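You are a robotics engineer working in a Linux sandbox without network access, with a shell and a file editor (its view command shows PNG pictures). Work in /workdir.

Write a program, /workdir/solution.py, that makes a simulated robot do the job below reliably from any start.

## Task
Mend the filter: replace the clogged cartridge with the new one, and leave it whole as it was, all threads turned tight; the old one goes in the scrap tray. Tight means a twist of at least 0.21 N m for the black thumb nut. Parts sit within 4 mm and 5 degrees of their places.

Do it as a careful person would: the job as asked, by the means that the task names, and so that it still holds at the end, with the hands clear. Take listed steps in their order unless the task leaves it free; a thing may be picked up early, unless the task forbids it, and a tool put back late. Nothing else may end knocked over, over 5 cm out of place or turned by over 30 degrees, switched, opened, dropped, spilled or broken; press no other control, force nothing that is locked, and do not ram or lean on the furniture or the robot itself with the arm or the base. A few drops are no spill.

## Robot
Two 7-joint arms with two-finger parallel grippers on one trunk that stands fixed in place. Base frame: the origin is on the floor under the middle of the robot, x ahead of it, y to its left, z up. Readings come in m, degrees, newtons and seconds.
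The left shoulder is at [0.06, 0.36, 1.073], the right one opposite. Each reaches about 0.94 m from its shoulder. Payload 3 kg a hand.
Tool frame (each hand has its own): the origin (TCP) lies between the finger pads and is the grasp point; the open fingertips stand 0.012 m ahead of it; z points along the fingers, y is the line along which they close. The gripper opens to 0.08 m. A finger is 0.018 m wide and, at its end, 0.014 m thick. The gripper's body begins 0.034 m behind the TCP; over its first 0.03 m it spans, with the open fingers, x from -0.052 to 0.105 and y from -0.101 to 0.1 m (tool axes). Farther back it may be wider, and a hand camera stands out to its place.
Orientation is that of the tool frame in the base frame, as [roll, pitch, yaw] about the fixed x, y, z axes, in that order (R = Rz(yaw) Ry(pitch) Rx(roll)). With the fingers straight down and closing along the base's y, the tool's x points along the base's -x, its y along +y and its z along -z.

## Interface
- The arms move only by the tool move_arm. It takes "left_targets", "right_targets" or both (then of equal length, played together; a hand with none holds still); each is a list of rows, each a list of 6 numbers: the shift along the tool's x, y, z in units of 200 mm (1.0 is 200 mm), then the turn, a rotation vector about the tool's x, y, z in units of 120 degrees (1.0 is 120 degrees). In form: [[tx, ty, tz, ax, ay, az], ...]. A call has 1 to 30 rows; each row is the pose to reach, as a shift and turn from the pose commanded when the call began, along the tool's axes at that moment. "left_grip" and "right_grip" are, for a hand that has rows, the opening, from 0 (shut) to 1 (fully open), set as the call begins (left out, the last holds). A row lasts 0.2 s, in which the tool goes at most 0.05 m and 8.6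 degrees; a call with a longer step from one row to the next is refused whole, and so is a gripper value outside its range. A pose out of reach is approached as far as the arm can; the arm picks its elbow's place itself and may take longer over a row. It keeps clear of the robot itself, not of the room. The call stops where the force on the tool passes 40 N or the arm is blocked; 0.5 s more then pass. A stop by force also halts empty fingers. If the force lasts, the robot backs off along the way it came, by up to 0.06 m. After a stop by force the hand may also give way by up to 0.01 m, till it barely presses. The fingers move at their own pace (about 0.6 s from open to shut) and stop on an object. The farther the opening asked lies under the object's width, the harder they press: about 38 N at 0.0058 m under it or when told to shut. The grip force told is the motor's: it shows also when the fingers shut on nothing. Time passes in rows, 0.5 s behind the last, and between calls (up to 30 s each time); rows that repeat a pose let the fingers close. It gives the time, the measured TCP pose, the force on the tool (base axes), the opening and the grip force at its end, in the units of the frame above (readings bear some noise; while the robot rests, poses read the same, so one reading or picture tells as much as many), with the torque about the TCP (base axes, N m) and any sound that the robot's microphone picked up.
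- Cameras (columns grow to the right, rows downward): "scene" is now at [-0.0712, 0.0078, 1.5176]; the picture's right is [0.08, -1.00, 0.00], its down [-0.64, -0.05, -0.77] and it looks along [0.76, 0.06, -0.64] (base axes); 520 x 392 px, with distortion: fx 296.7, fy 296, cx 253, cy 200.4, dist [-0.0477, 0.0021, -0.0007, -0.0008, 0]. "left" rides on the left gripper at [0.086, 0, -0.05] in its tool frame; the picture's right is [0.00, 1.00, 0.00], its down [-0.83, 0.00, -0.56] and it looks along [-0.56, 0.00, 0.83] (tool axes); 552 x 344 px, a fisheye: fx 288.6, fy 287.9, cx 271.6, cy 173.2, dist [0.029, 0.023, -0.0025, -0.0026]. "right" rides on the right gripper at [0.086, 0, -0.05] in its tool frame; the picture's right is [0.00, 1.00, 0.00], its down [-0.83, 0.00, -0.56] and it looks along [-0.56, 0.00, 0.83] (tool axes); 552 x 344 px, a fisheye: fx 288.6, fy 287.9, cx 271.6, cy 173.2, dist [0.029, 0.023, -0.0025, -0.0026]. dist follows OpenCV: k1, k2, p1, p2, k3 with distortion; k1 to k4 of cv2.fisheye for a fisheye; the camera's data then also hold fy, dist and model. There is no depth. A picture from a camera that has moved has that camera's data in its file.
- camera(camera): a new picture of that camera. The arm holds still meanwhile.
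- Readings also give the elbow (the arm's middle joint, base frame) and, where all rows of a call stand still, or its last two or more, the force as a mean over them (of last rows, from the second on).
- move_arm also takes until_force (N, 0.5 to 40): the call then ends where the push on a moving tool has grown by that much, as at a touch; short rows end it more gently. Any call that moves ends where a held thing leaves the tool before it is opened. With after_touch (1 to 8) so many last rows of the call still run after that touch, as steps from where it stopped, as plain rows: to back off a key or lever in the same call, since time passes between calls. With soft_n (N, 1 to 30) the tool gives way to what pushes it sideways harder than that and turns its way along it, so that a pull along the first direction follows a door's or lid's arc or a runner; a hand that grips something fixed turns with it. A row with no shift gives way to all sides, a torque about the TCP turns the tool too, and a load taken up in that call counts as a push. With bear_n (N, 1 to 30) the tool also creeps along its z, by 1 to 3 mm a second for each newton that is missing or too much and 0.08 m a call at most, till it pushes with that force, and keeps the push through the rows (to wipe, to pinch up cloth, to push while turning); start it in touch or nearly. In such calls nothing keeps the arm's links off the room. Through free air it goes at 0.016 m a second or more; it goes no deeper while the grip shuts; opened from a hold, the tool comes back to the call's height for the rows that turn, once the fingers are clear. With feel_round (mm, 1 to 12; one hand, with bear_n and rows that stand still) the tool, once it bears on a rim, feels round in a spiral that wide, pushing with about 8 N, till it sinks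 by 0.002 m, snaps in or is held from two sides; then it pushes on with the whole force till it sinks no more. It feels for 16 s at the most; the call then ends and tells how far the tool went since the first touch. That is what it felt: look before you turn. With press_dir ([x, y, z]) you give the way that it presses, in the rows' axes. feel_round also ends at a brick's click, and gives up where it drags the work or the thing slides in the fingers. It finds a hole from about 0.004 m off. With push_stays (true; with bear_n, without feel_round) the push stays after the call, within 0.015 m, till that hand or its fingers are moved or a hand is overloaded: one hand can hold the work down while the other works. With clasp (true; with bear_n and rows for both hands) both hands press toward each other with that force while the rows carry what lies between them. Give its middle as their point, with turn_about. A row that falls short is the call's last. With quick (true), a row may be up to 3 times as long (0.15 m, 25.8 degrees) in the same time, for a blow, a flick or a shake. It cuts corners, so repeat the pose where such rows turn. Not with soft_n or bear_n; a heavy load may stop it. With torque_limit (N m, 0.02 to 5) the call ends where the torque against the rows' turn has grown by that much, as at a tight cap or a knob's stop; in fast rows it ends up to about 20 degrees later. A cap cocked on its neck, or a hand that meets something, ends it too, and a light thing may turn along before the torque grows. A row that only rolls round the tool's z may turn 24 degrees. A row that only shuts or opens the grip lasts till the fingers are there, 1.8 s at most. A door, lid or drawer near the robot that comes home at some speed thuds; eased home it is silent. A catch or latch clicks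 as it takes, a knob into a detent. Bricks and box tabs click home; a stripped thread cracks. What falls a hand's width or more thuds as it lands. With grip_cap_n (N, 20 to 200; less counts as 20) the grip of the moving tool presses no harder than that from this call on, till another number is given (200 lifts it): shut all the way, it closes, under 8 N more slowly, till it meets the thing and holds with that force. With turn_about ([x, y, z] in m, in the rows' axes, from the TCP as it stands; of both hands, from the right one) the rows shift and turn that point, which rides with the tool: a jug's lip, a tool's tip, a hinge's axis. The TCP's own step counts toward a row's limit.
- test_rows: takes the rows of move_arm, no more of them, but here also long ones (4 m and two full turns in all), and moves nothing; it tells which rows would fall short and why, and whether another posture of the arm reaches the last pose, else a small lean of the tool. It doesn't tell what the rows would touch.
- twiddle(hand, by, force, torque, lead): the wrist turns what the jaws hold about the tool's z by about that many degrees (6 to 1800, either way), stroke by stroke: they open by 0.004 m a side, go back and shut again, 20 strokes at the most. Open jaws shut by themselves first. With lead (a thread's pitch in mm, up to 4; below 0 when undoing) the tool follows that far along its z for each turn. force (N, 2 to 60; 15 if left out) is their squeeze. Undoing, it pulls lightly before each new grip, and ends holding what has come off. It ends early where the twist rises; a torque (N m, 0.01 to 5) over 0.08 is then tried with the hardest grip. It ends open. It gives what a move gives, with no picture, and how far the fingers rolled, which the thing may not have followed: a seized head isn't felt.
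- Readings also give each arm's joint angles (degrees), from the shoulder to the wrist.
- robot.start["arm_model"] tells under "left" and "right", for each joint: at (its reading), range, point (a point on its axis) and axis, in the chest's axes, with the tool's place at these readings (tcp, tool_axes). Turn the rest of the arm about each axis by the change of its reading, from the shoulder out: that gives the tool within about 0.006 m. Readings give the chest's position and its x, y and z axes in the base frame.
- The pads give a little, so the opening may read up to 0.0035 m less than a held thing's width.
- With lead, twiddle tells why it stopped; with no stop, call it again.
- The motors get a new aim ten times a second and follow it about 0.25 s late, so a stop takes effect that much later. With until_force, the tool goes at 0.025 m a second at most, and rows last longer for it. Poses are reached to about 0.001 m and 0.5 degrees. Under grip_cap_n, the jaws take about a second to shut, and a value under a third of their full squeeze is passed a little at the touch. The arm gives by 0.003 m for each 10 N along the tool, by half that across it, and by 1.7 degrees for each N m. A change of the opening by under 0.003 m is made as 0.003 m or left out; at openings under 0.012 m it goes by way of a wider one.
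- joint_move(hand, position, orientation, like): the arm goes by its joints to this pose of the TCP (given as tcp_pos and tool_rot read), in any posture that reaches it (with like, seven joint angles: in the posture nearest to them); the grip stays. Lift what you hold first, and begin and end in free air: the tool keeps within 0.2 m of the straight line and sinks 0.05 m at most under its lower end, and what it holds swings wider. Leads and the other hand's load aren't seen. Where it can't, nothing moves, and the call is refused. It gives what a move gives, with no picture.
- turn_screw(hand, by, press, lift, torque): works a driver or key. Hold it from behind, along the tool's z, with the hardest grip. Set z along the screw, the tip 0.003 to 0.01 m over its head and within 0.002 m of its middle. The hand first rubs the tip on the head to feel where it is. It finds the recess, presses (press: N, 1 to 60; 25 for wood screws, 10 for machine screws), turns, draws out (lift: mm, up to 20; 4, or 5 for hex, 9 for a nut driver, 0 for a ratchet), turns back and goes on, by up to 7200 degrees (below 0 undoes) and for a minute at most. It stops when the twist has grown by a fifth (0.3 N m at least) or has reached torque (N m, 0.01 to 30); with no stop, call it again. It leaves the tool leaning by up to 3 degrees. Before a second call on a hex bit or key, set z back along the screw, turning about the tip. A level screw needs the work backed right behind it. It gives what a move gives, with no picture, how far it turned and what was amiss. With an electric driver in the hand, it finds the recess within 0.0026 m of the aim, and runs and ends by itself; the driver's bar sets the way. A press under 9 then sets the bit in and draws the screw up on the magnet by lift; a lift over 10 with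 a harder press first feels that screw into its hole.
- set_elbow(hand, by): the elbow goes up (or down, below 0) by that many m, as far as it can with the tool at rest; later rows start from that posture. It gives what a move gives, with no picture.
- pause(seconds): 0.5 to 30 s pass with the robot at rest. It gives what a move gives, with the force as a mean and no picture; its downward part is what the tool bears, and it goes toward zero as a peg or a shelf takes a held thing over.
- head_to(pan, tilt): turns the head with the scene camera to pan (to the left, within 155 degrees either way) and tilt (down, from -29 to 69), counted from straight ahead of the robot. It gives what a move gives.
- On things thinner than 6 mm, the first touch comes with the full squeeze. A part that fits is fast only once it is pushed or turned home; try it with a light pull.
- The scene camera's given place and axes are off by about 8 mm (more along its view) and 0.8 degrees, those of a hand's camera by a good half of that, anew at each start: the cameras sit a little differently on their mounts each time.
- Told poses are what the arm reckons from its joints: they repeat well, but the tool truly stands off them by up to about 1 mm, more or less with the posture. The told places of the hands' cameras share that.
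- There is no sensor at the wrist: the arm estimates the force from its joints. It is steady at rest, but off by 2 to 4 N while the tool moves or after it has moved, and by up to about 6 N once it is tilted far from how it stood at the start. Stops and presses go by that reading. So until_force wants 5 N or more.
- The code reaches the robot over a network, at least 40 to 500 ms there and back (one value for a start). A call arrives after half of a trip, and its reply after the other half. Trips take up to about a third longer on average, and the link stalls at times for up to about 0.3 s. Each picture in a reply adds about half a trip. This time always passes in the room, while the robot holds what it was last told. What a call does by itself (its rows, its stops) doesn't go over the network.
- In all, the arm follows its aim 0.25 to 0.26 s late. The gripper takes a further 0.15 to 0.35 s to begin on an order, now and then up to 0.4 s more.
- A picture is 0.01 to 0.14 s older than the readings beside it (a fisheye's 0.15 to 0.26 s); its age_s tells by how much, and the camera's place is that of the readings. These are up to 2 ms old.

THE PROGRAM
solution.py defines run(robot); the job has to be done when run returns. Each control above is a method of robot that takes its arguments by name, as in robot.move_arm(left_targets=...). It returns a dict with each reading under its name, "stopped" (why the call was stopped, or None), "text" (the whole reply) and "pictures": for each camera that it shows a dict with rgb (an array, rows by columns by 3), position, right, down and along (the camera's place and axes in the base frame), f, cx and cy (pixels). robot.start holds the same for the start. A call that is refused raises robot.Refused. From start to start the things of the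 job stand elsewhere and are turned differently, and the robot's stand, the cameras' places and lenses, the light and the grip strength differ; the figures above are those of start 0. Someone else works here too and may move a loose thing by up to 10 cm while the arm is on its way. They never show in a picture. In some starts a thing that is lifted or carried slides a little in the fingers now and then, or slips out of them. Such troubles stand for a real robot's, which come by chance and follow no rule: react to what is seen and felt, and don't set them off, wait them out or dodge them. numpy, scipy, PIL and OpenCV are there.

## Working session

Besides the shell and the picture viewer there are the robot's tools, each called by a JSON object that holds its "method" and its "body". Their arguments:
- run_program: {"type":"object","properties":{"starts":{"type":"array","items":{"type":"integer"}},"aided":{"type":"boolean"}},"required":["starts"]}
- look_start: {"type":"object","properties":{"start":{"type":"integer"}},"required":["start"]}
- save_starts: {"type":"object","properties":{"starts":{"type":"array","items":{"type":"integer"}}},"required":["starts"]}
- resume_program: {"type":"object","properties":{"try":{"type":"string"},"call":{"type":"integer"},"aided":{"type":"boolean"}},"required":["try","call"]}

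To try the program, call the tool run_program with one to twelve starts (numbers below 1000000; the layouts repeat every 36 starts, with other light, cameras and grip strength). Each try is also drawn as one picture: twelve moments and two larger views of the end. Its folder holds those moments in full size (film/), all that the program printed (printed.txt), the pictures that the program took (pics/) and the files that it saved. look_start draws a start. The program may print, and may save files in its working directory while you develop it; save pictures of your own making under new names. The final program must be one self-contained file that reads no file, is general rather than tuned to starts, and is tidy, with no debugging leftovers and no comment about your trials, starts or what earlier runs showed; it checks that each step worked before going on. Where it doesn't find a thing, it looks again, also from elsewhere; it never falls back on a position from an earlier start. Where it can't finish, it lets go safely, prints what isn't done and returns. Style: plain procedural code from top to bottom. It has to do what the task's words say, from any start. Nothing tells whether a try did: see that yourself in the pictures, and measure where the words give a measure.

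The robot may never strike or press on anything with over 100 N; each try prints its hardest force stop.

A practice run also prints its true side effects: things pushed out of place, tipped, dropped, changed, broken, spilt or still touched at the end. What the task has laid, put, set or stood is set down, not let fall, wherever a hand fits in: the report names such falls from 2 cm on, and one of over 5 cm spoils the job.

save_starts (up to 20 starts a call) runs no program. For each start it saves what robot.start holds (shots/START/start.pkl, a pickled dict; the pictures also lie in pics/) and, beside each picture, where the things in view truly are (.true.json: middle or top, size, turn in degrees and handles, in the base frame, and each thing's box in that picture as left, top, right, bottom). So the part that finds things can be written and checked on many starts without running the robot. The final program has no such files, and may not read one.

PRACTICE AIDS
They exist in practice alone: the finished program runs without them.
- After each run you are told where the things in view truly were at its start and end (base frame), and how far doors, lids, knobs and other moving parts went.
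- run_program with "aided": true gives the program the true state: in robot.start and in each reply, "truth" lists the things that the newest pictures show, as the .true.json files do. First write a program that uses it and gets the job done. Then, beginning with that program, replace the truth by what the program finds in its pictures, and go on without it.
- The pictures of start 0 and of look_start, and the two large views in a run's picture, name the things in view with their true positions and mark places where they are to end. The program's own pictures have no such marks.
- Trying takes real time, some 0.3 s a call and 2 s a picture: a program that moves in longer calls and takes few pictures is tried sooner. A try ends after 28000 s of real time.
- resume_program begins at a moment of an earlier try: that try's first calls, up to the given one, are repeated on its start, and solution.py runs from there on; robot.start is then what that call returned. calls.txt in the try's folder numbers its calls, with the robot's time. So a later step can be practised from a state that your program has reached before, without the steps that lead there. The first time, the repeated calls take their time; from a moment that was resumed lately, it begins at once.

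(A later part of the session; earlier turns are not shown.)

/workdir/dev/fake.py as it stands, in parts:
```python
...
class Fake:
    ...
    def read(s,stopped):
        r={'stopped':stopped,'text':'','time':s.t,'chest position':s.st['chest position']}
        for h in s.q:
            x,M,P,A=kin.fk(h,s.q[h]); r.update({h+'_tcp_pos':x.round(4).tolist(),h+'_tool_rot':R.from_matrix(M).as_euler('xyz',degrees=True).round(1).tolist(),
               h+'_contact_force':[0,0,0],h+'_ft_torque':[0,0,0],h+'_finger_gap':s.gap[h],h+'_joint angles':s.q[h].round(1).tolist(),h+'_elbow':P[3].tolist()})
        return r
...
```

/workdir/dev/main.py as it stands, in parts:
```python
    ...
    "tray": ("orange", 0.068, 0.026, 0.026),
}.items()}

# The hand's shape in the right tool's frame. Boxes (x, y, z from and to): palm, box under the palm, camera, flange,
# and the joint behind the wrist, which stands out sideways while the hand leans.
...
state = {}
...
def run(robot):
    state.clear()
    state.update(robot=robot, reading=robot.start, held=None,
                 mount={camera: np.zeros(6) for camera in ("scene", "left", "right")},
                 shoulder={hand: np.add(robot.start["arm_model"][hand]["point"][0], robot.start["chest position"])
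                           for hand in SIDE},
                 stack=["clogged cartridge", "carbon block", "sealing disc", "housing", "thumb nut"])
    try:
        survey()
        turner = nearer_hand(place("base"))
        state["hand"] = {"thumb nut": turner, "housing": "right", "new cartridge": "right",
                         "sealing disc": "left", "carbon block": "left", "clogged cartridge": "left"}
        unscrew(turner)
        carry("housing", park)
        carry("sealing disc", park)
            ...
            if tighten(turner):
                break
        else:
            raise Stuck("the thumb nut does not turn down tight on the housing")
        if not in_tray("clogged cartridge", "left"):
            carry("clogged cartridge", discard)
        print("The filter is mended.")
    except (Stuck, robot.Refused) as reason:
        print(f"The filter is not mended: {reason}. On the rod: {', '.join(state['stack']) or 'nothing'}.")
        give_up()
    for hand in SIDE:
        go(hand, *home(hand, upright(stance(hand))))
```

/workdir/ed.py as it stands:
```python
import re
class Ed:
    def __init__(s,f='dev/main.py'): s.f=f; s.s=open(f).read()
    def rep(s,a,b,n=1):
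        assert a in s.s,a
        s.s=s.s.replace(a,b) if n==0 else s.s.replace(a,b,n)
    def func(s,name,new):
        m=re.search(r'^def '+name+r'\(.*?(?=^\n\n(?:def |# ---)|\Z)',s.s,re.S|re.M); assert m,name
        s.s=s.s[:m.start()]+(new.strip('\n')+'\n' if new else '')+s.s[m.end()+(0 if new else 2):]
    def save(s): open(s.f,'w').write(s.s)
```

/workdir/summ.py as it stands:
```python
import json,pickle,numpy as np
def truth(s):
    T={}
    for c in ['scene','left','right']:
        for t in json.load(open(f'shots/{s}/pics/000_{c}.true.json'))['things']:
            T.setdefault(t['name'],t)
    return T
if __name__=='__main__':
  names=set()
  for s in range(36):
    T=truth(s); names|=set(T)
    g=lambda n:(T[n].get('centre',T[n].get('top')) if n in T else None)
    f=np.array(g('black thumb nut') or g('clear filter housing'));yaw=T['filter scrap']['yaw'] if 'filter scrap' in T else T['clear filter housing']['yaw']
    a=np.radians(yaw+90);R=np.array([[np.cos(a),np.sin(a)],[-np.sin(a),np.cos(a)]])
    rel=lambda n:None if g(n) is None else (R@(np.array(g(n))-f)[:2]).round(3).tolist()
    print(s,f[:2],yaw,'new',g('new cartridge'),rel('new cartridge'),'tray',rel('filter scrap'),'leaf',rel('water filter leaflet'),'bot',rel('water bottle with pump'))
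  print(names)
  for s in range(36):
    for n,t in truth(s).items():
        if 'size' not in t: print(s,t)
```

{"method": "run_program", "body": {"starts": [180,1008,1044,1080,1009,1011,1014,1016,1018,1020,1022,1024], "aided": true}}

```text
start 180: the program ran to its end; ended at 72 s after 40 calls; force stops 0; side effects: none; picture: runs/025_start180/film.png
truly, at the start (base frame, m): new cartridge middle [0.807, -0.16, 0.876], turned -47.0 degrees; black carbon block middle [0.754, -0.024, 0.946], turned -45.0 degrees; blue sealing disc middle [0.754, -0.024, 0.972], turned -45.0 degrees; clear filter housing middle [0.754, -0.024, 0.929], turned -45.0 degrees; black thumb nut middle [0.754, -0.024, 0.993], turned -45.0 degrees; clogged cartridge middle [0.754, -0.024, 0.9], turned -45.0 degrees; filter scrap top [0.627, 0.153, 0.854], turned -45.0 degrees; scrap tray middle [0.627, 0.153, 0.863], turned -45.0 degrees
truly, at the end (base frame, m): new cartridge middle [0.807, -0.16, 0.876], turned -47.0 degrees; black carbon block middle [0.754, -0.024, 0.946], turned -45.0 degrees; clear filter housing middle [0.754, -0.024, 0.929], turned -45.0 degrees; black thumb nut middle [0.754, -0.024, 0.993], turned -45.0 degrees; clogged cartridge middle [0.754, -0.024, 0.9], turned -45.0 degrees; filter scrap top [0.627, 0.153, 0.854], turned -45.0 degrees; scrap tray middle [0.627, 0.153, 0.863], turned -45.0 degrees
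truly, parts that move: top beach drawer slides from 0 (shut) to 290 (open) mm: 0 at the start, 0 to 0 on the way, 0 at the end
The filter is not mended: SURVEY base 0.7 tray 8.2 new  1.1 face 45 front 148 end 308 room 127. On the rod: clogged cartridge, carbon block, sealing disc, housing, thumb nut.

start 1008: the program ran to its end; ended at 80 s after 37 calls; force stops 0; side effects: none; picture: runs/025_start1008/film.png
truly, at the start (base frame, m): new cartridge middle [0.807, -0.16, 0.876], turned -47.0 degrees; black carbon block middle [0.754, -0.024, 0.946], turned -45.0 degrees; blue sealing disc middle [0.754, -0.024, 0.972], turned -45.0 degrees; clear filter housing middle [0.754, -0.024, 0.929], turned -45.0 degrees; black thumb nut middle [0.754, -0.024, 0.993], turned -45.0 degrees; clogged cartridge middle [0.754, -0.024, 0.9], turned -45.0 degrees; filter scrap top [0.626, 0.153, 0.854], turned -45.0 degrees; scrap tray middle [0.626, 0.153, 0.863], turned -45.0 degrees
truly, at the end (base frame, m): new cartridge middle [0.807, -0.16, 0.876], turned -47.0 degrees; black carbon block middle [0.754, -0.024, 0.946], turned -45.0 degrees; clear filter housing middle [0.754, -0.024, 0.929], turned -45.0 degrees; black thumb nut middle [0.754, -0.024, 0.993], turned -45.0 degrees; clogged cartridge middle [0.754, -0.024, 0.9], turned -45.0 degrees; filter scrap top [0.626, 0.153, 0.854], turned -45.0 degrees; scrap tray middle [0.626, 0.153, 0.863], turned -45.0 degrees
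truly, parts that move: top beach drawer slides from 0 (shut) to 290 (open) mm: 0 at the start, 0 to 0 on the way, 0 at the end
The filter is not mended: SURVEY base 0.5 tray 9.3 new  0.7 face 45 front 148 end 312 room 127. On the rod: clogged cartridge, carbon block, sealing disc, housing, thumb nut.

start 1044: the program ran to its end; ended at 68 s after 40 calls; force stops 0; side effects: none; picture: runs/025_start1044/film.png
truly, at the start (base frame, m): new cartridge middle [0.807, -0.16, 0.876], turned -47.0 degrees; black carbon block middle [0.754, -0.024, 0.946], turned -45.0 degrees; blue sealing disc middle [0.754, -0.024, 0.972], turned -45.0 degrees; clear filter housing middle [0.754, -0.024, 0.929], turned -45.0 degrees; black thumb nut middle [0.754, -0.024, 0.993], turned -45.0 degrees; clogged cartridge middle [0.754, -0.024, 0.9], turned -45.0 degrees; filter scrap top [0.626, 0.153, 0.854], turned -45.0 degrees; scrap tray middle [0.626, 0.153, 0.863], turned -45.0 degrees; water filter leaflet middle [0.93, 0.097, 0.983], turned -48.0 degrees; water filter base middle [0.754, -0.024, 0.925], turned -45.0 degrees
truly, at the end (base frame, m): new cartridge middle [0.807, -0.16, 0.876], turned -47.0 degrees; black carbon block middle [0.754, -0.024, 0.946], turned -45.0 degrees; clear filter housing middle [0.754, -0.024, 0.929], turned -45.0 degrees; black thumb nut middle [0.754, -0.024, 0.993], turned -45.0 degrees; clogged cartridge middle [0.754, -0.024, 0.9], turned -45.0 degrees; filter scrap top [0.626, 0.153, 0.854], turned -45.0 degrees; scrap tray middle [0.626, 0.153, 0.863], turned -45.0 degrees
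truly, parts that move: top beach drawer slides from 0 (shut) to 290 (open) mm: 0 at the start, 0 to 0 on the way, 0 at the end
The filter is not mended: SURVEY base 0.2 tray 7.7 new  0.2 face 45 front 144 end 308 room 127. On the rod: clogged cartridge, carbon block, sealing disc, housing, thumb nut.

start 1080: the program ran to its end; ended at 79 s after 40 calls; force stops 0; side effects: none; picture: runs/025_start1080/film.png
truly, at the start (base frame, m): new cartridge middle [0.807, -0.16, 0.876], turned -47.0 degrees; black carbon block middle [0.754, -0.024, 0.946], turned -45.0 degrees; blue sealing disc middle [0.754, -0.024, 0.972], turned -45.0 degrees; clear filter housing middle [0.754, -0.024, 0.929], turned -45.0 degrees; black thumb nut middle [0.754, -0.024, 0.993], turned -45.0 degrees; clogged cartridge middle [0.754, -0.024, 0.9], turned -45.0 degrees; filter scrap top [0.627, 0.153, 0.854], turned -45.0 degrees; scrap tray middle [0.627, 0.153, 0.863], turned -45.0 degrees; water filter base middle [0.754, -0.024, 0.925], turned -45.0 degrees; water filter leaflet middle [0.93, 0.097, 0.983], turned -48.0 degrees
truly, at the end (base frame, m): new cartridge middle [0.807, -0.16, 0.876], turned -47.0 degrees; black carbon block middle [0.754, -0.024, 0.946], turned -45.0 degrees; clear filter housing middle [0.754, -0.024, 0.929], turned -45.0 degrees; black thumb nut middle [0.754, -0.024, 0.993], turned -45.0 degrees; clogged cartridge middle [0.754, -0.024, 0.9], turned -45.0 degrees; filter scrap top [0.627, 0.153, 0.854], turned -45.0 degrees; scrap tray middle [0.627, 0.153, 0.863], turned -45.0 degrees
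truly, parts that move: top beach drawer slides from 0 (shut) to 290 (open) mm: 0 at the start, 0 to 0 on the way, 0 at the end
The filter is not mended: SURVEY base 1.3 tray 6.3 new  1.7 face 45 front 148 end 308 room 127. On the rod: clogged cartridge, carbon block, sealing disc, housing, thumb nut.

start 1009: the program ran to its end; ended at 79 s after 37 calls; force stops 0; side effects: none; picture: runs/025_start1009/film.png
truly, at the start (base frame, m): new cartridge middle [0.774, -0.188, 0.876], turned -53.0 degrees; black carbon block middle [0.716, -0.05, 0.946], turned -90.0 degrees; blue sealing disc middle [0.716, -0.05, 0.972], turned -90.0 degrees; clear filter housing middle [0.716, -0.05, 0.929], turned -90.0 degrees; black thumb nut middle [0.716, -0.05, 0.993], turned -90.0 degrees; clogged cartridge middle [0.716, -0.05, 0.9], turned -90.0 degrees; filter scrap top [0.751, 0.165, 0.854], turned -90.0 degrees; water bottle with pump middle [0.798, -0.52, 1.09], turned -90.0 degrees; water bottle pump middle [0.836, -0.52, 1.365], slid to -0.0 (shut 0.0, open 0.022); scrap tray middle [0.751, 0.165, 0.863], turned -90.0 degrees; water filter base middle [0.716, -0.05, 0.925], turned -90.0 degrees
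truly, at the end (base frame, m): new cartridge middle [0.774, -0.188, 0.876], turned -53.0 degrees; black carbon block middle [0.716, -0.05, 0.946], turned -90.0 degrees; blue sealing disc middle [0.716, -0.05, 0.972], turned -90.0 degrees; clear filter housing middle [0.716, -0.05, 0.929], turned -90.0 degrees; black thumb nut middle [0.716, -0.05, 0.993], turned -90.0 degrees; clogged cartridge middle [0.716, -0.05, 0.9], turned -90.0 degrees; filter scrap top [0.751, 0.165, 0.854], turned -90.0 degrees; water bottle with pump middle [0.798, -0.52, 1.09], turned -90.0 degrees; water bottle pump middle [0.836, -0.52, 1.365], slid to -0.0 (shut 0.0, open 0.022); scrap tray middle [0.751, 0.165, 0.863], turned -90.0 degrees
truly, parts that move: water bottle pump slides from 0 (shut) to 22 (open) mm: -0 at the start, -0 to -0 on the way, -0 at the end; top beach drawer slides from 0 (shut) to 290 (open) mm: 0 at the start, 0 to 0 on the way, 0 at the end
The filter is not mended: SURVEY base 0.7 tray 4.4 new  0.3 face 0 front 152 end 312 room 124. On the rod: clogged cartridge, carbon block, sealing disc, housing, thumb nut.

start 1011: the program ran to its end; ended at 82 s after 37 calls; force stops 0; side effects: none; picture: runs/025_start1011/film.png
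truly, at the start (base frame, m): new cartridge middle [0.74, -0.146, 0.876], turned -131.0 degrees; black carbon block middle [0.716, 0.0, 0.946], turned -90.0 degrees; blue sealing disc middle [0.716, 0.0, 0.972], turned -90.0 degrees; clear filter housing middle [0.716, 0.0, 0.929], turned -90.0 degrees; black thumb nut middle [0.716, 0.0, 0.993], turned -90.0 degrees; clogged cartridge middle [0.716, 0.0, 0.9], turned -90.0 degrees; filter scrap top [0.751, 0.215, 0.854], turned -90.0 degrees; scrap tray middle [0.751, 0.215, 0.863], turned -90.0 degrees; water bottle with pump middle [0.798, -0.47, 1.09], turned -90.0 degrees
truly, at the end (base frame, m): new cartridge middle [0.74, -0.146, 0.876], turned -131.0 degrees; black carbon block middle [0.716, 0.0, 0.946], turned -90.0 degrees; clear filter housing middle [0.716, 0.0, 0.929], turned -90.0 degrees; black thumb nut middle [0.716, 0.0, 0.993], turned -90.0 degrees; clogged cartridge middle [0.716, 0.0, 0.9], turned -90.0 degrees; filter scrap top [0.751, 0.215, 0.854], turned -90.0 degrees; water bottle with pump middle [0.798, -0.47, 1.09], turned -90.0 degrees; water bottle pump middle [0.836, -0.47, 1.365], slid to -0.0 (shut 0.0, open 0.022); scrap tray middle [0.751, 0.215, 0.863], turned -90.0 degrees
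truly, parts that move: top beach drawer slides from 0 (shut) to 290 (open) mm: 0 at the start, 0 to 0 on the way, 0 at the end; water bottle pump slides from 0 (shut) to 22 (open) mm: -0 at the start, -0 to -0 on the way, -0 at the end
The filter is not mended: SURVEY base 0.5 tray 5.9 new  1.5 face 0 front 148 end 312 room 108. On the rod: clogged cartridge, carbon block, sealing disc, housing, thumb nut.

start 1014: the program ran to its end; ended at 70 s after 37 calls; force stops 0; side effects: none; picture: runs/025_start1014/film.png
truly, at the start (base frame, m): new cartridge middle [0.688, -0.082, 0.876], turned -48.0 degrees; black carbon block middle [0.766, 0.05, 0.946], turned -90.0 degrees; blue sealing disc middle [0.766, 0.05, 0.972], turned -90.0 degrees; clear filter housing middle [0.766, 0.05, 0.929], turned -90.0 degrees; black thumb nut middle [0.766, 0.05, 0.993], turned -90.0 degrees; clogged cartridge middle [0.766, 0.05, 0.9], turned -90.0 degrees; filter scrap top [0.801, 0.265, 0.854], turned -90.0 degrees; scrap tray middle [0.801, 0.265, 0.863], turned -90.0 degrees; water bottle pump middle [0.886, -0.42, 1.365], slid to -0.0 (shut 0.0, open 0.022); water filter base middle [0.766, 0.05, 0.925], turned -90.0 degrees
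truly, at the end (base frame, m): new cartridge middle [0.688, -0.082, 0.876], turned -48.0 degrees; black carbon block middle [0.766, 0.05, 0.946], turned -90.0 degrees; clear filter housing middle [0.766, 0.05, 0.929], turned -90.0 degrees; black thumb nut middle [0.766, 0.05, 0.993], turned -90.0 degrees; clogged cartridge middle [0.766, 0.05, 0.9], turned -90.0 degrees; filter scrap top [0.801, 0.265, 0.854], turned -90.0 degrees; water bottle with pump middle [0.848, -0.42, 1.09], turned -90.0 degrees; scrap tray middle [0.801, 0.265, 0.863], turned -90.0 degrees; water bottle pump middle [0.886, -0.42, 1.365], slid to -0.0 (shut 0.0, open 0.022)
truly, parts that move: water bottle pump slides from 0 (shut) to 22 (open) mm: -0 at the start, -0 to -0 on the way, -0 at the end; top beach drawer slides from 0 (shut) to 290 (open) mm: 0 at the start, 0 to 0 on the way, 0 at the end
The filter is not mended: SURVEY base 1.1 tray 6.3 new  0.9 face 0 front 152 end 308 room 128. On the rod: clogged cartridge, carbon block, sealing disc, housing, thumb nut.

start 1016: the program ran to its end; ended at 70 s after 37 calls; force stops 0; side effects: none; picture: runs/025_start1016/film.png
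truly, at the start (base frame, m): new cartridge middle [0.66, -0.197, 0.876], turned 24.0 degrees; black carbon block middle [0.716, -0.05, 0.946], turned -90.0 degrees; blue sealing disc middle [0.716, -0.05, 0.972], turned -90.0 degrees; clear filter housing middle [0.716, -0.05, 0.929], turned -90.0 degrees; black thumb nut middle [0.716, -0.05, 0.993], turned -90.0 degrees; clogged cartridge middle [0.716, -0.05, 0.9], turned -90.0 degrees; filter scrap top [0.751, 0.165, 0.854], turned -90.0 degrees; water bottle with pump middle [0.798, -0.52, 1.09], turned -90.0 degrees; water filter base middle [0.716, -0.05, 0.925], turned -90.0 degrees; water filter leaflet middle [0.921, -0.104, 0.983], turned -94.0 degrees; scrap tray middle [0.751, 0.165, 0.863], turned -90.0 degrees
truly, at the end (base frame, m): new cartridge middle [0.66, -0.197, 0.876], turned 24.0 degrees; black carbon block middle [0.716, -0.05, 0.946], turned -90.0 degrees; blue sealing disc middle [0.716, -0.05, 0.972], turned -90.0 degrees; clear filter housing middle [0.716, -0.05, 0.929], turned -90.0 degrees; black thumb nut middle [0.716, -0.05, 0.993], turned -90.0 degrees; clogged cartridge middle [0.716, -0.05, 0.9], turned -90.0 degrees; filter scrap top [0.751, 0.165, 0.854], turned -90.0 degrees; water bottle with pump middle [0.798, -0.52, 1.09], turned -90.0 degrees; water bottle pump middle [0.836, -0.52, 1.365], slid to -0.0 (shut 0.0, open 0.022); scrap tray middle [0.751, 0.165, 0.863], turned -90.0 degrees
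truly, parts that move: top beach drawer slides from 0 (shut) to 290 (open) mm: 0 at the start, 0 to 0 on the way, 0 at the end; water bottle pump slides from 0 (shut) to 22 (open) mm: -0 at the start, -0 to -0 on the way, -0 at the end
The filter is not mended: SURVEY base 1.8 tray 6.5 new  2.0 face 0 front 148 end 308 room 120. On the rod: clogged cartridge, carbon block, sealing disc, housing, thumb nut.

start 1018: the program ran to its end; ended at 70 s after 37 calls; force stops 0; side effects: none; picture: runs/025_start1018/film.png
truly, at the start (base frame, m): new cartridge middle [0.76, -0.213, 0.876], turned -60.0 degrees; black carbon block middle [0.716, -0.05, 0.946], turned -90.0 degrees; blue sealing disc middle [0.716, -0.05, 0.972], turned -90.0 degrees; clear filter housing middle [0.716, -0.05, 0.929], turned -90.0 degrees; black thumb nut middle [0.716, -0.05, 0.993], turned -90.0 degrees; clogged cartridge middle [0.716, -0.05, 0.9], turned -90.0 degrees; filter scrap top [0.751, 0.165, 0.854], turned -90.0 degrees; scrap tray middle [0.751, 0.165, 0.863], turned -90.0 degrees; water bottle with pump middle [0.798, -0.52, 1.09], turned -90.0 degrees; water filter base middle [0.716, -0.05, 0.925], turned -90.0 degrees; water filter leaflet middle [0.929, -0.045, 0.983], turned -87.0 degrees
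truly, at the end (base frame, m): new cartridge middle [0.76, -0.213, 0.876], turned -60.0 degrees; black carbon block middle [0.716, -0.05, 0.946], turned -90.0 degrees; blue sealing disc middle [0.716, -0.05, 0.972], turned -90.0 degrees; clear filter housing middle [0.716, -0.05, 0.929], turned -90.0 degrees; black thumb nut middle [0.716, -0.05, 0.993], turned -90.0 degrees; clogged cartridge middle [0.716, -0.05, 0.9], turned -90.0 degrees; filter scrap top [0.751, 0.165, 0.854], turned -90.0 degrees; water bottle with pump middle [0.798, -0.52, 1.09], turned -90.0 degrees; water bottle pump middle [0.836, -0.52, 1.365], slid to -0.0 (shut 0.0, open 0.022); scrap tray middle [0.751, 0.165, 0.863], turned -90.0 degrees
truly, parts that move: top beach drawer slides from 0 (shut) to 290 (open) mm: 0 at the start, 0 to 0 on the way, 0 at the end; water bottle pump slides from 0 (shut) to 22 (open) mm: -0 at the start, -0 to -0 on the way, -0 at the end
The filter is not mended: SURVEY base 0.8 tray 5.8 new  0.9 face 0 front 148 end 312 room 124. On the rod: clogged cartridge, carbon block, sealing disc, housing, thumb nut.

start 1020: the program ran to its end; ended at 69 s after 37 calls; force stops 0; side effects: none; picture: runs/025_start1020/film.png
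truly, at the start (base frame, m): new cartridge middle [0.717, -0.172, 0.876], turned -94.0 degrees; black carbon block middle [0.716, -0.05, 0.946], turned -90.0 degrees; blue sealing disc middle [0.716, -0.05, 0.972], turned -90.0 degrees; clear filter housing middle [0.716, -0.05, 0.929], turned -90.0 degrees; black thumb nut middle [0.716, -0.05, 0.993], turned -90.0 degrees; clogged cartridge middle [0.716, -0.05, 0.9], turned -90.0 degrees; filter scrap top [0.751, 0.165, 0.854], turned -90.0 degrees; water bottle with pump middle [0.798, -0.52, 1.09], turned -90.0 degrees
truly, at the end (base frame, m): new cartridge middle [0.717, -0.172, 0.876], turned -94.0 degrees; black carbon block middle [0.716, -0.05, 0.946], turned -90.0 degrees; clear filter housing middle [0.716, -0.05, 0.929], turned -90.0 degrees; black thumb nut middle [0.716, -0.05, 0.993], turned -90.0 degrees; clogged cartridge middle [0.716, -0.05, 0.9], turned -90.0 degrees; filter scrap top [0.751, 0.165, 0.854], turned -90.0 degrees; water bottle with pump middle [0.798, -0.52, 1.09], turned -90.0 degrees; water bottle pump middle [0.836, -0.52, 1.365], slid to -0.0 (shut 0.0, open 0.022); scrap tray middle [0.751, 0.165, 0.863], turned -90.0 degrees
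truly, parts that move: top beach drawer slides from 0 (shut) to 290 (open) mm: 0 at the start, 0 to 0 on the way, 0 at the end; water bottle pump slides from 0 (shut) to 22 (open) mm: -0 at the start, -0 to -0 on the way, -0 at the end
The filter is not mended: SURVEY base 0.9 tray 4.5 new  1.1 face 0 front 148 end 312 room 112. On the rod: clogged cartridge, carbon block, sealing disc, housing, thumb nut.

start 1022: the program ran to its end; ended at 77 s after 37 calls; force stops 0; side effects: none; picture: runs/025_start1022/film.png
truly, at the start (base frame, m): new cartridge middle [0.8, -0.192, 0.876], turned -136.0 degrees; black carbon block middle [0.766, 0.05, 0.946], turned -90.0 degrees; blue sealing disc middle [0.766, 0.05, 0.972], turned -90.0 degrees; clear filter housing middle [0.766, 0.05, 0.929], turned -90.0 degrees; black thumb nut middle [0.766, 0.05, 0.993], turned -90.0 degrees; clogged cartridge middle [0.766, 0.05, 0.9], turned -90.0 degrees; filter scrap top [0.801, 0.265, 0.854], turned -90.0 degrees; scrap tray middle [0.801, 0.265, 0.863], turned -90.0 degrees; water filter base middle [0.766, 0.05, 0.925], turned -90.0 degrees
truly, at the end (base frame, m): new cartridge middle [0.8, -0.192, 0.876], turned -136.0 degrees; black carbon block middle [0.766, 0.05, 0.946], turned -90.0 degrees; clear filter housing middle [0.766, 0.05, 0.929], turned -90.0 degrees; black thumb nut middle [0.766, 0.05, 0.993], turned -90.0 degrees; clogged cartridge middle [0.766, 0.05, 0.9], turned -90.0 degrees; filter scrap top [0.801, 0.265, 0.854], turned -90.0 degrees; water bottle with pump middle [0.848, -0.42, 1.09], turned -90.0 degrees; scrap tray middle [0.801, 0.265, 0.863], turned -90.0 degrees; water bottle pump middle [0.886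, -0.42, 1.365], slid to -0.0 (shut 0.0, open 0.022)
truly, parts that move: top beach drawer slides from 0 (shut) to 290 (open) mm: 0 at the start, 0 to 0 on the way, 0 at the end; water bottle pump slides from 0 (shut) to 22 (open) mm: -0 at the start, -0 to -0 on the way, -0 at the end
The filter is not mended: SURVEY base 0.4 tray 5.6 new  0.8 face 0 front 156 end 308 room 128. On the rod: clogged cartridge, carbon block, sealing disc, housing, thumb nut.

start 1024: the program ran to its end; ended at 74 s after 37 calls; force stops 0; side effects: none; picture: runs/025_start1024/film.png
truly, at the start (base frame, m): new cartridge middle [0.652, -0.186, 0.876], turned -165.0 degrees; black carbon block middle [0.716, -0.05, 0.946], turned -90.0 degrees; clear filter housing middle [0.716, -0.05, 0.929], turned -90.0 degrees; black thumb nut middle [0.716, -0.05, 0.993], turned -90.0 degrees; clogged cartridge middle [0.716, -0.05, 0.9], turned -90.0 degrees; filter scrap top [0.751, 0.165, 0.854], turned -90.0 degrees; scrap tray middle [0.751, 0.165, 0.863], turned -90.0 degrees; water bottle with pump middle [0.798, -0.52, 1.09], turned -90.0 degrees; water filter base middle [0.716, -0.05, 0.925], turned -90.0 degrees
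truly, at the end (base frame, m): new cartridge middle [0.652, -0.186, 0.876], turned -165.0 degrees; black carbon block middle [0.716, -0.05, 0.946], turned -90.0 degrees; blue sealing disc middle [0.716, -0.05, 0.972], turned -90.0 degrees; clear filter housing middle [0.716, -0.05, 0.929], turned -90.0 degrees; black thumb nut middle [0.716, -0.05, 0.993], turned -90.0 degrees; clogged cartridge middle [0.716, -0.05, 0.9], turned -90.0 degrees; filter scrap top [0.751, 0.165, 0.854], turned -90.0 degrees; water bottle with pump middle [0.798, -0.52, 1.09], turned -90.0 degrees; water bottle pump middle [0.836, -0.52, 1.365], slid to -0.0 (shut 0.0, open 0.022); scrap tray middle [0.751, 0.165, 0.863], turned -90.0 degrees
truly, parts that move: top beach drawer slides from 0 (shut) to 290 (open) mm: 0 at the start, 0 to 0 on the way, 0 at the end; water bottle pump slides from 0 (shut) to 22 (open) mm: -0 at the start, -0 to -0 on the way, -0 at the end
The filter is not mended: SURVEY base 0.3 tray 6.3 new  0.6 face 0 front 148 end 312 room 132. On the rod: clogged cartridge, carbon block, sealing disc, housing, thumb nut.
```

```bash
cd /workdir; python3 - <<'E'
from ed import Ed
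e=Ed()
e.rep('''        print(f"The filter is not mended: {reason}. On the rod: {', '.join(state['stack']) or 'nothing'}.")
''','''        print(f"The filter is not mended: {reason}.")
        print("On the rod:", ", ".join(state["stack"]) or "nothing")
        print("Still to be put on:", ", ".join(name for name in MENDED if name not in state["stack"]) or "nothing")
''')
e.rep('''}.items()}
''','''}.items()}
MENDED = ("new cartridge", "carbon block", "sealing disc", "housing", "thumb nut")
''')
e.rep('''stack=["clogged cartridge", "carbon block", "sealing disc", "housing", "thumb nut"])''','''stack=["clogged cartridge", *MENDED[1:]])''')
e.save()
import ast,collections
src=open('dev/main.py').read(); t=ast.parse(src)
loads=collections.Counter(n.id for n in ast.walk(t) if isinstance(n,ast.Name) and isinstance(n.ctx,ast.Load))
top=[]
for n in t.body:
    if isinstance(n,(ast.FunctionDef,ast.ClassDef)): top.append(n.name)
    elif isinstance(n,ast.Assign): top+=[x.id for x in n.targets if isinstance(x,ast.Name)]
    elif isinstance(n,(ast.Import,ast.ImportFrom)): top+=[(a.asname or a.name) for a in n.names]
print('unused top',[x for x in top if not loads[x]])
for f in t.body:
    if isinstance(f,ast.FunctionDef):
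        L={n.id for n in ast.walk(f) if isinstance(n,ast.Name) and isinstance(n.ctx,ast.Load)}
        S={n.id for n in ast.walk(f) if isinstance(n,ast.Name) and isinstance(n.ctx,ast.Store)}|{a.arg for a in f.args.args}
        if S-L-{'_'}: print(f.name,S-L-{'_'})
        if S&set(top): print('shadow',f.name,S&set(top))
E
awk 'length>120' dev/main.py; grep -n "open(\|#" dev/main.py | cut -c1-130; tail -48 dev/main.py; for s in 182 185 187 191 193 195 198 200 204 209 213; do echo -n "$s: "; awk '/> tighten/{p=1} p&&/twiddle/' runs/024_start$s/log.txt | tail -4 | sed -E 's/.*by=([0-9]+).*torque=([0-9.]+).*(Tz[-0-9.]+) F.*\] (STOP:.{0,45})?.*/by\1 lim\2 \4/' | sed 's/STOP:the twist at the wrist rose to the torque.*/STOP/' | tr '\n' '|'; echo; done
```

```text
unused top ['run']
30:# band: how far the top's colour reaches down the side; seat: the bottom's height over the table on the rod;
31:# sunk and short: how far the grasp point lies under the top and before the axis; lean: the fingers' angle from
32:# the vertical; side: the side of the filter on which the part is laid by (1 is right).
46:# The hand's shape in the right tool's frame. Boxes (x, y, z from and to): palm, box under the palm, camera, flange,
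47:# and the joint behind the wrist, which stands out sideways while the hand leans.
80:# ---------------------------------------------------------------- pictures
295:# ---------------------------------------------------------------- the table and what stands on it
488:# ---------------------------------------------------------------- moving
635:# ---------------------------------------------------------------- finding things
762:# ---------------------------------------------------------------- handling parts
1045:# ---------------------------------------------------------------- the thumb nut
    except (Stuck, Slipped, state["robot"].Refused):
        if state["held"]:
            hand, name, _ = state["held"]
            state["held"] = None
            move(hand, level(tcp(hand), TABLE + 0.015), until_force=8)
            let_go(hand, name)


def run(robot):
    state.clear()
    state.update(robot=robot, reading=robot.start, held=None,
                 mount={camera: np.zeros(6) for camera in ("scene", "left", "right")},
                 shoulder={hand: np.add(robot.start["arm_model"][hand]["point"][0], robot.start["chest position"])
                           for hand in SIDE},
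                 stack=["clogged cartridge", *MENDED[1:]])
    try:
        survey()
        turner = nearer_hand(place("base"))
        state["hand"] = {"thumb nut": turner, "housing": "right", "new cartridge": "right",
                         "sealing disc": "left", "carbon block": "left", "clogged cartridge": "left"}
        unscrew(turner)
        carry("housing", park)
        carry("sealing disc", park)
        carry("carbon block", park)
        carry("clogged cartridge", discard)
        carry("new cartridge", thread_on)
        carry("carbon block", thread_on)
        carry("sealing disc", thread_on)
        for attempt in range(2):
            if attempt:
                unscrew(turner)
                carry("housing", park)
            carry("housing", thread_on)
            carry("thumb nut", thread_on)
            if tighten(turner):
                break
        else:
            raise Stuck("the thumb nut does not turn down tight on the housing")
        if not in_tray("clogged cartridge", "left"):
            carry("clogged cartridge", discard)
        print("The filter is mended.")
    except (Stuck, robot.Refused) as reason:
        print(f"The filter is not mended: {reason}.")
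        print("On the rod:", ", ".join(state["stack"]) or "nothing")
        print("Still to be put on:", ", ".join(name for name in MENDED if name not in state["stack"]) or "nothing")
        give_up()
    for hand in SIDE:
        go(hand, *home(hand, upright(stance(hand))))
182: by720 lim0.200 STOP|by40 lim0.330 STOP|by40 lim0.330 STOP|by40 lim0.280 STOP|
185: by720 lim0.200 STOP|by40 lim0.330 STOP|by40 lim0.330 STOP|by40 lim0.280 STOP|
187: by720 lim0.200 STOP|by40 lim0.330 STOP|by40 lim0.330 STOP|by40 lim0.280 STOP|
191: by720 lim0.200 STOP|by40 lim0.330 STOP|by40 lim0.330 STOP|by40 lim0.280 STOP|
193: by720 lim0.200 STOP|by40 lim0.330 STOP|by40 lim0.330 STOP|by40 lim0.280 STOP|
195: by720 lim0.200 STOP|by40 lim0.330 STOP|by40 lim0.330 STOP|by40 lim0.280 STOP|
198: by720 lim0.200 STOP|by40 lim0.330 STOP|by40 lim0.330 STOP|by40 lim0.280 STOP|
200: by720 lim0.200 STOP|by40 lim0.330 STOP|by40 lim0.330 STOP|by40 lim0.280 STOP|
204: by720 lim0.200 STOP|by40 lim0.330 STOP|by40 lim0.330 STOP|by40 lim0.280 STOP|
209: by720 lim0.200 STOP|by40 lim0.330 STOP|by40 lim0.330 STOP|by40 lim0.280 STOP|
213: by720 lim0.200 STOP|by40 lim0.330 STOP|by40 lim0.330 STOP|by40 lim0.280 STOP|
```

```bash
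cd /workdir; cp dev/main.py dev/main_v7.py; cp dev/main.py solution.py; OMP_NUM_THREADS=1 timeout 300 python3 dev/fake.py 6 0 0 22 2>&1 | tail -3; cmp solution.py dev/main.py && wc -l solution.py
```

```text
 0 ok  t=929 n=274 tray=3#120 base=6#148 | takes 9 searches 0  (34s)
22 ok  t=919 n=272  | takes 9 searches 0  (32s)
1165 solution.py
```

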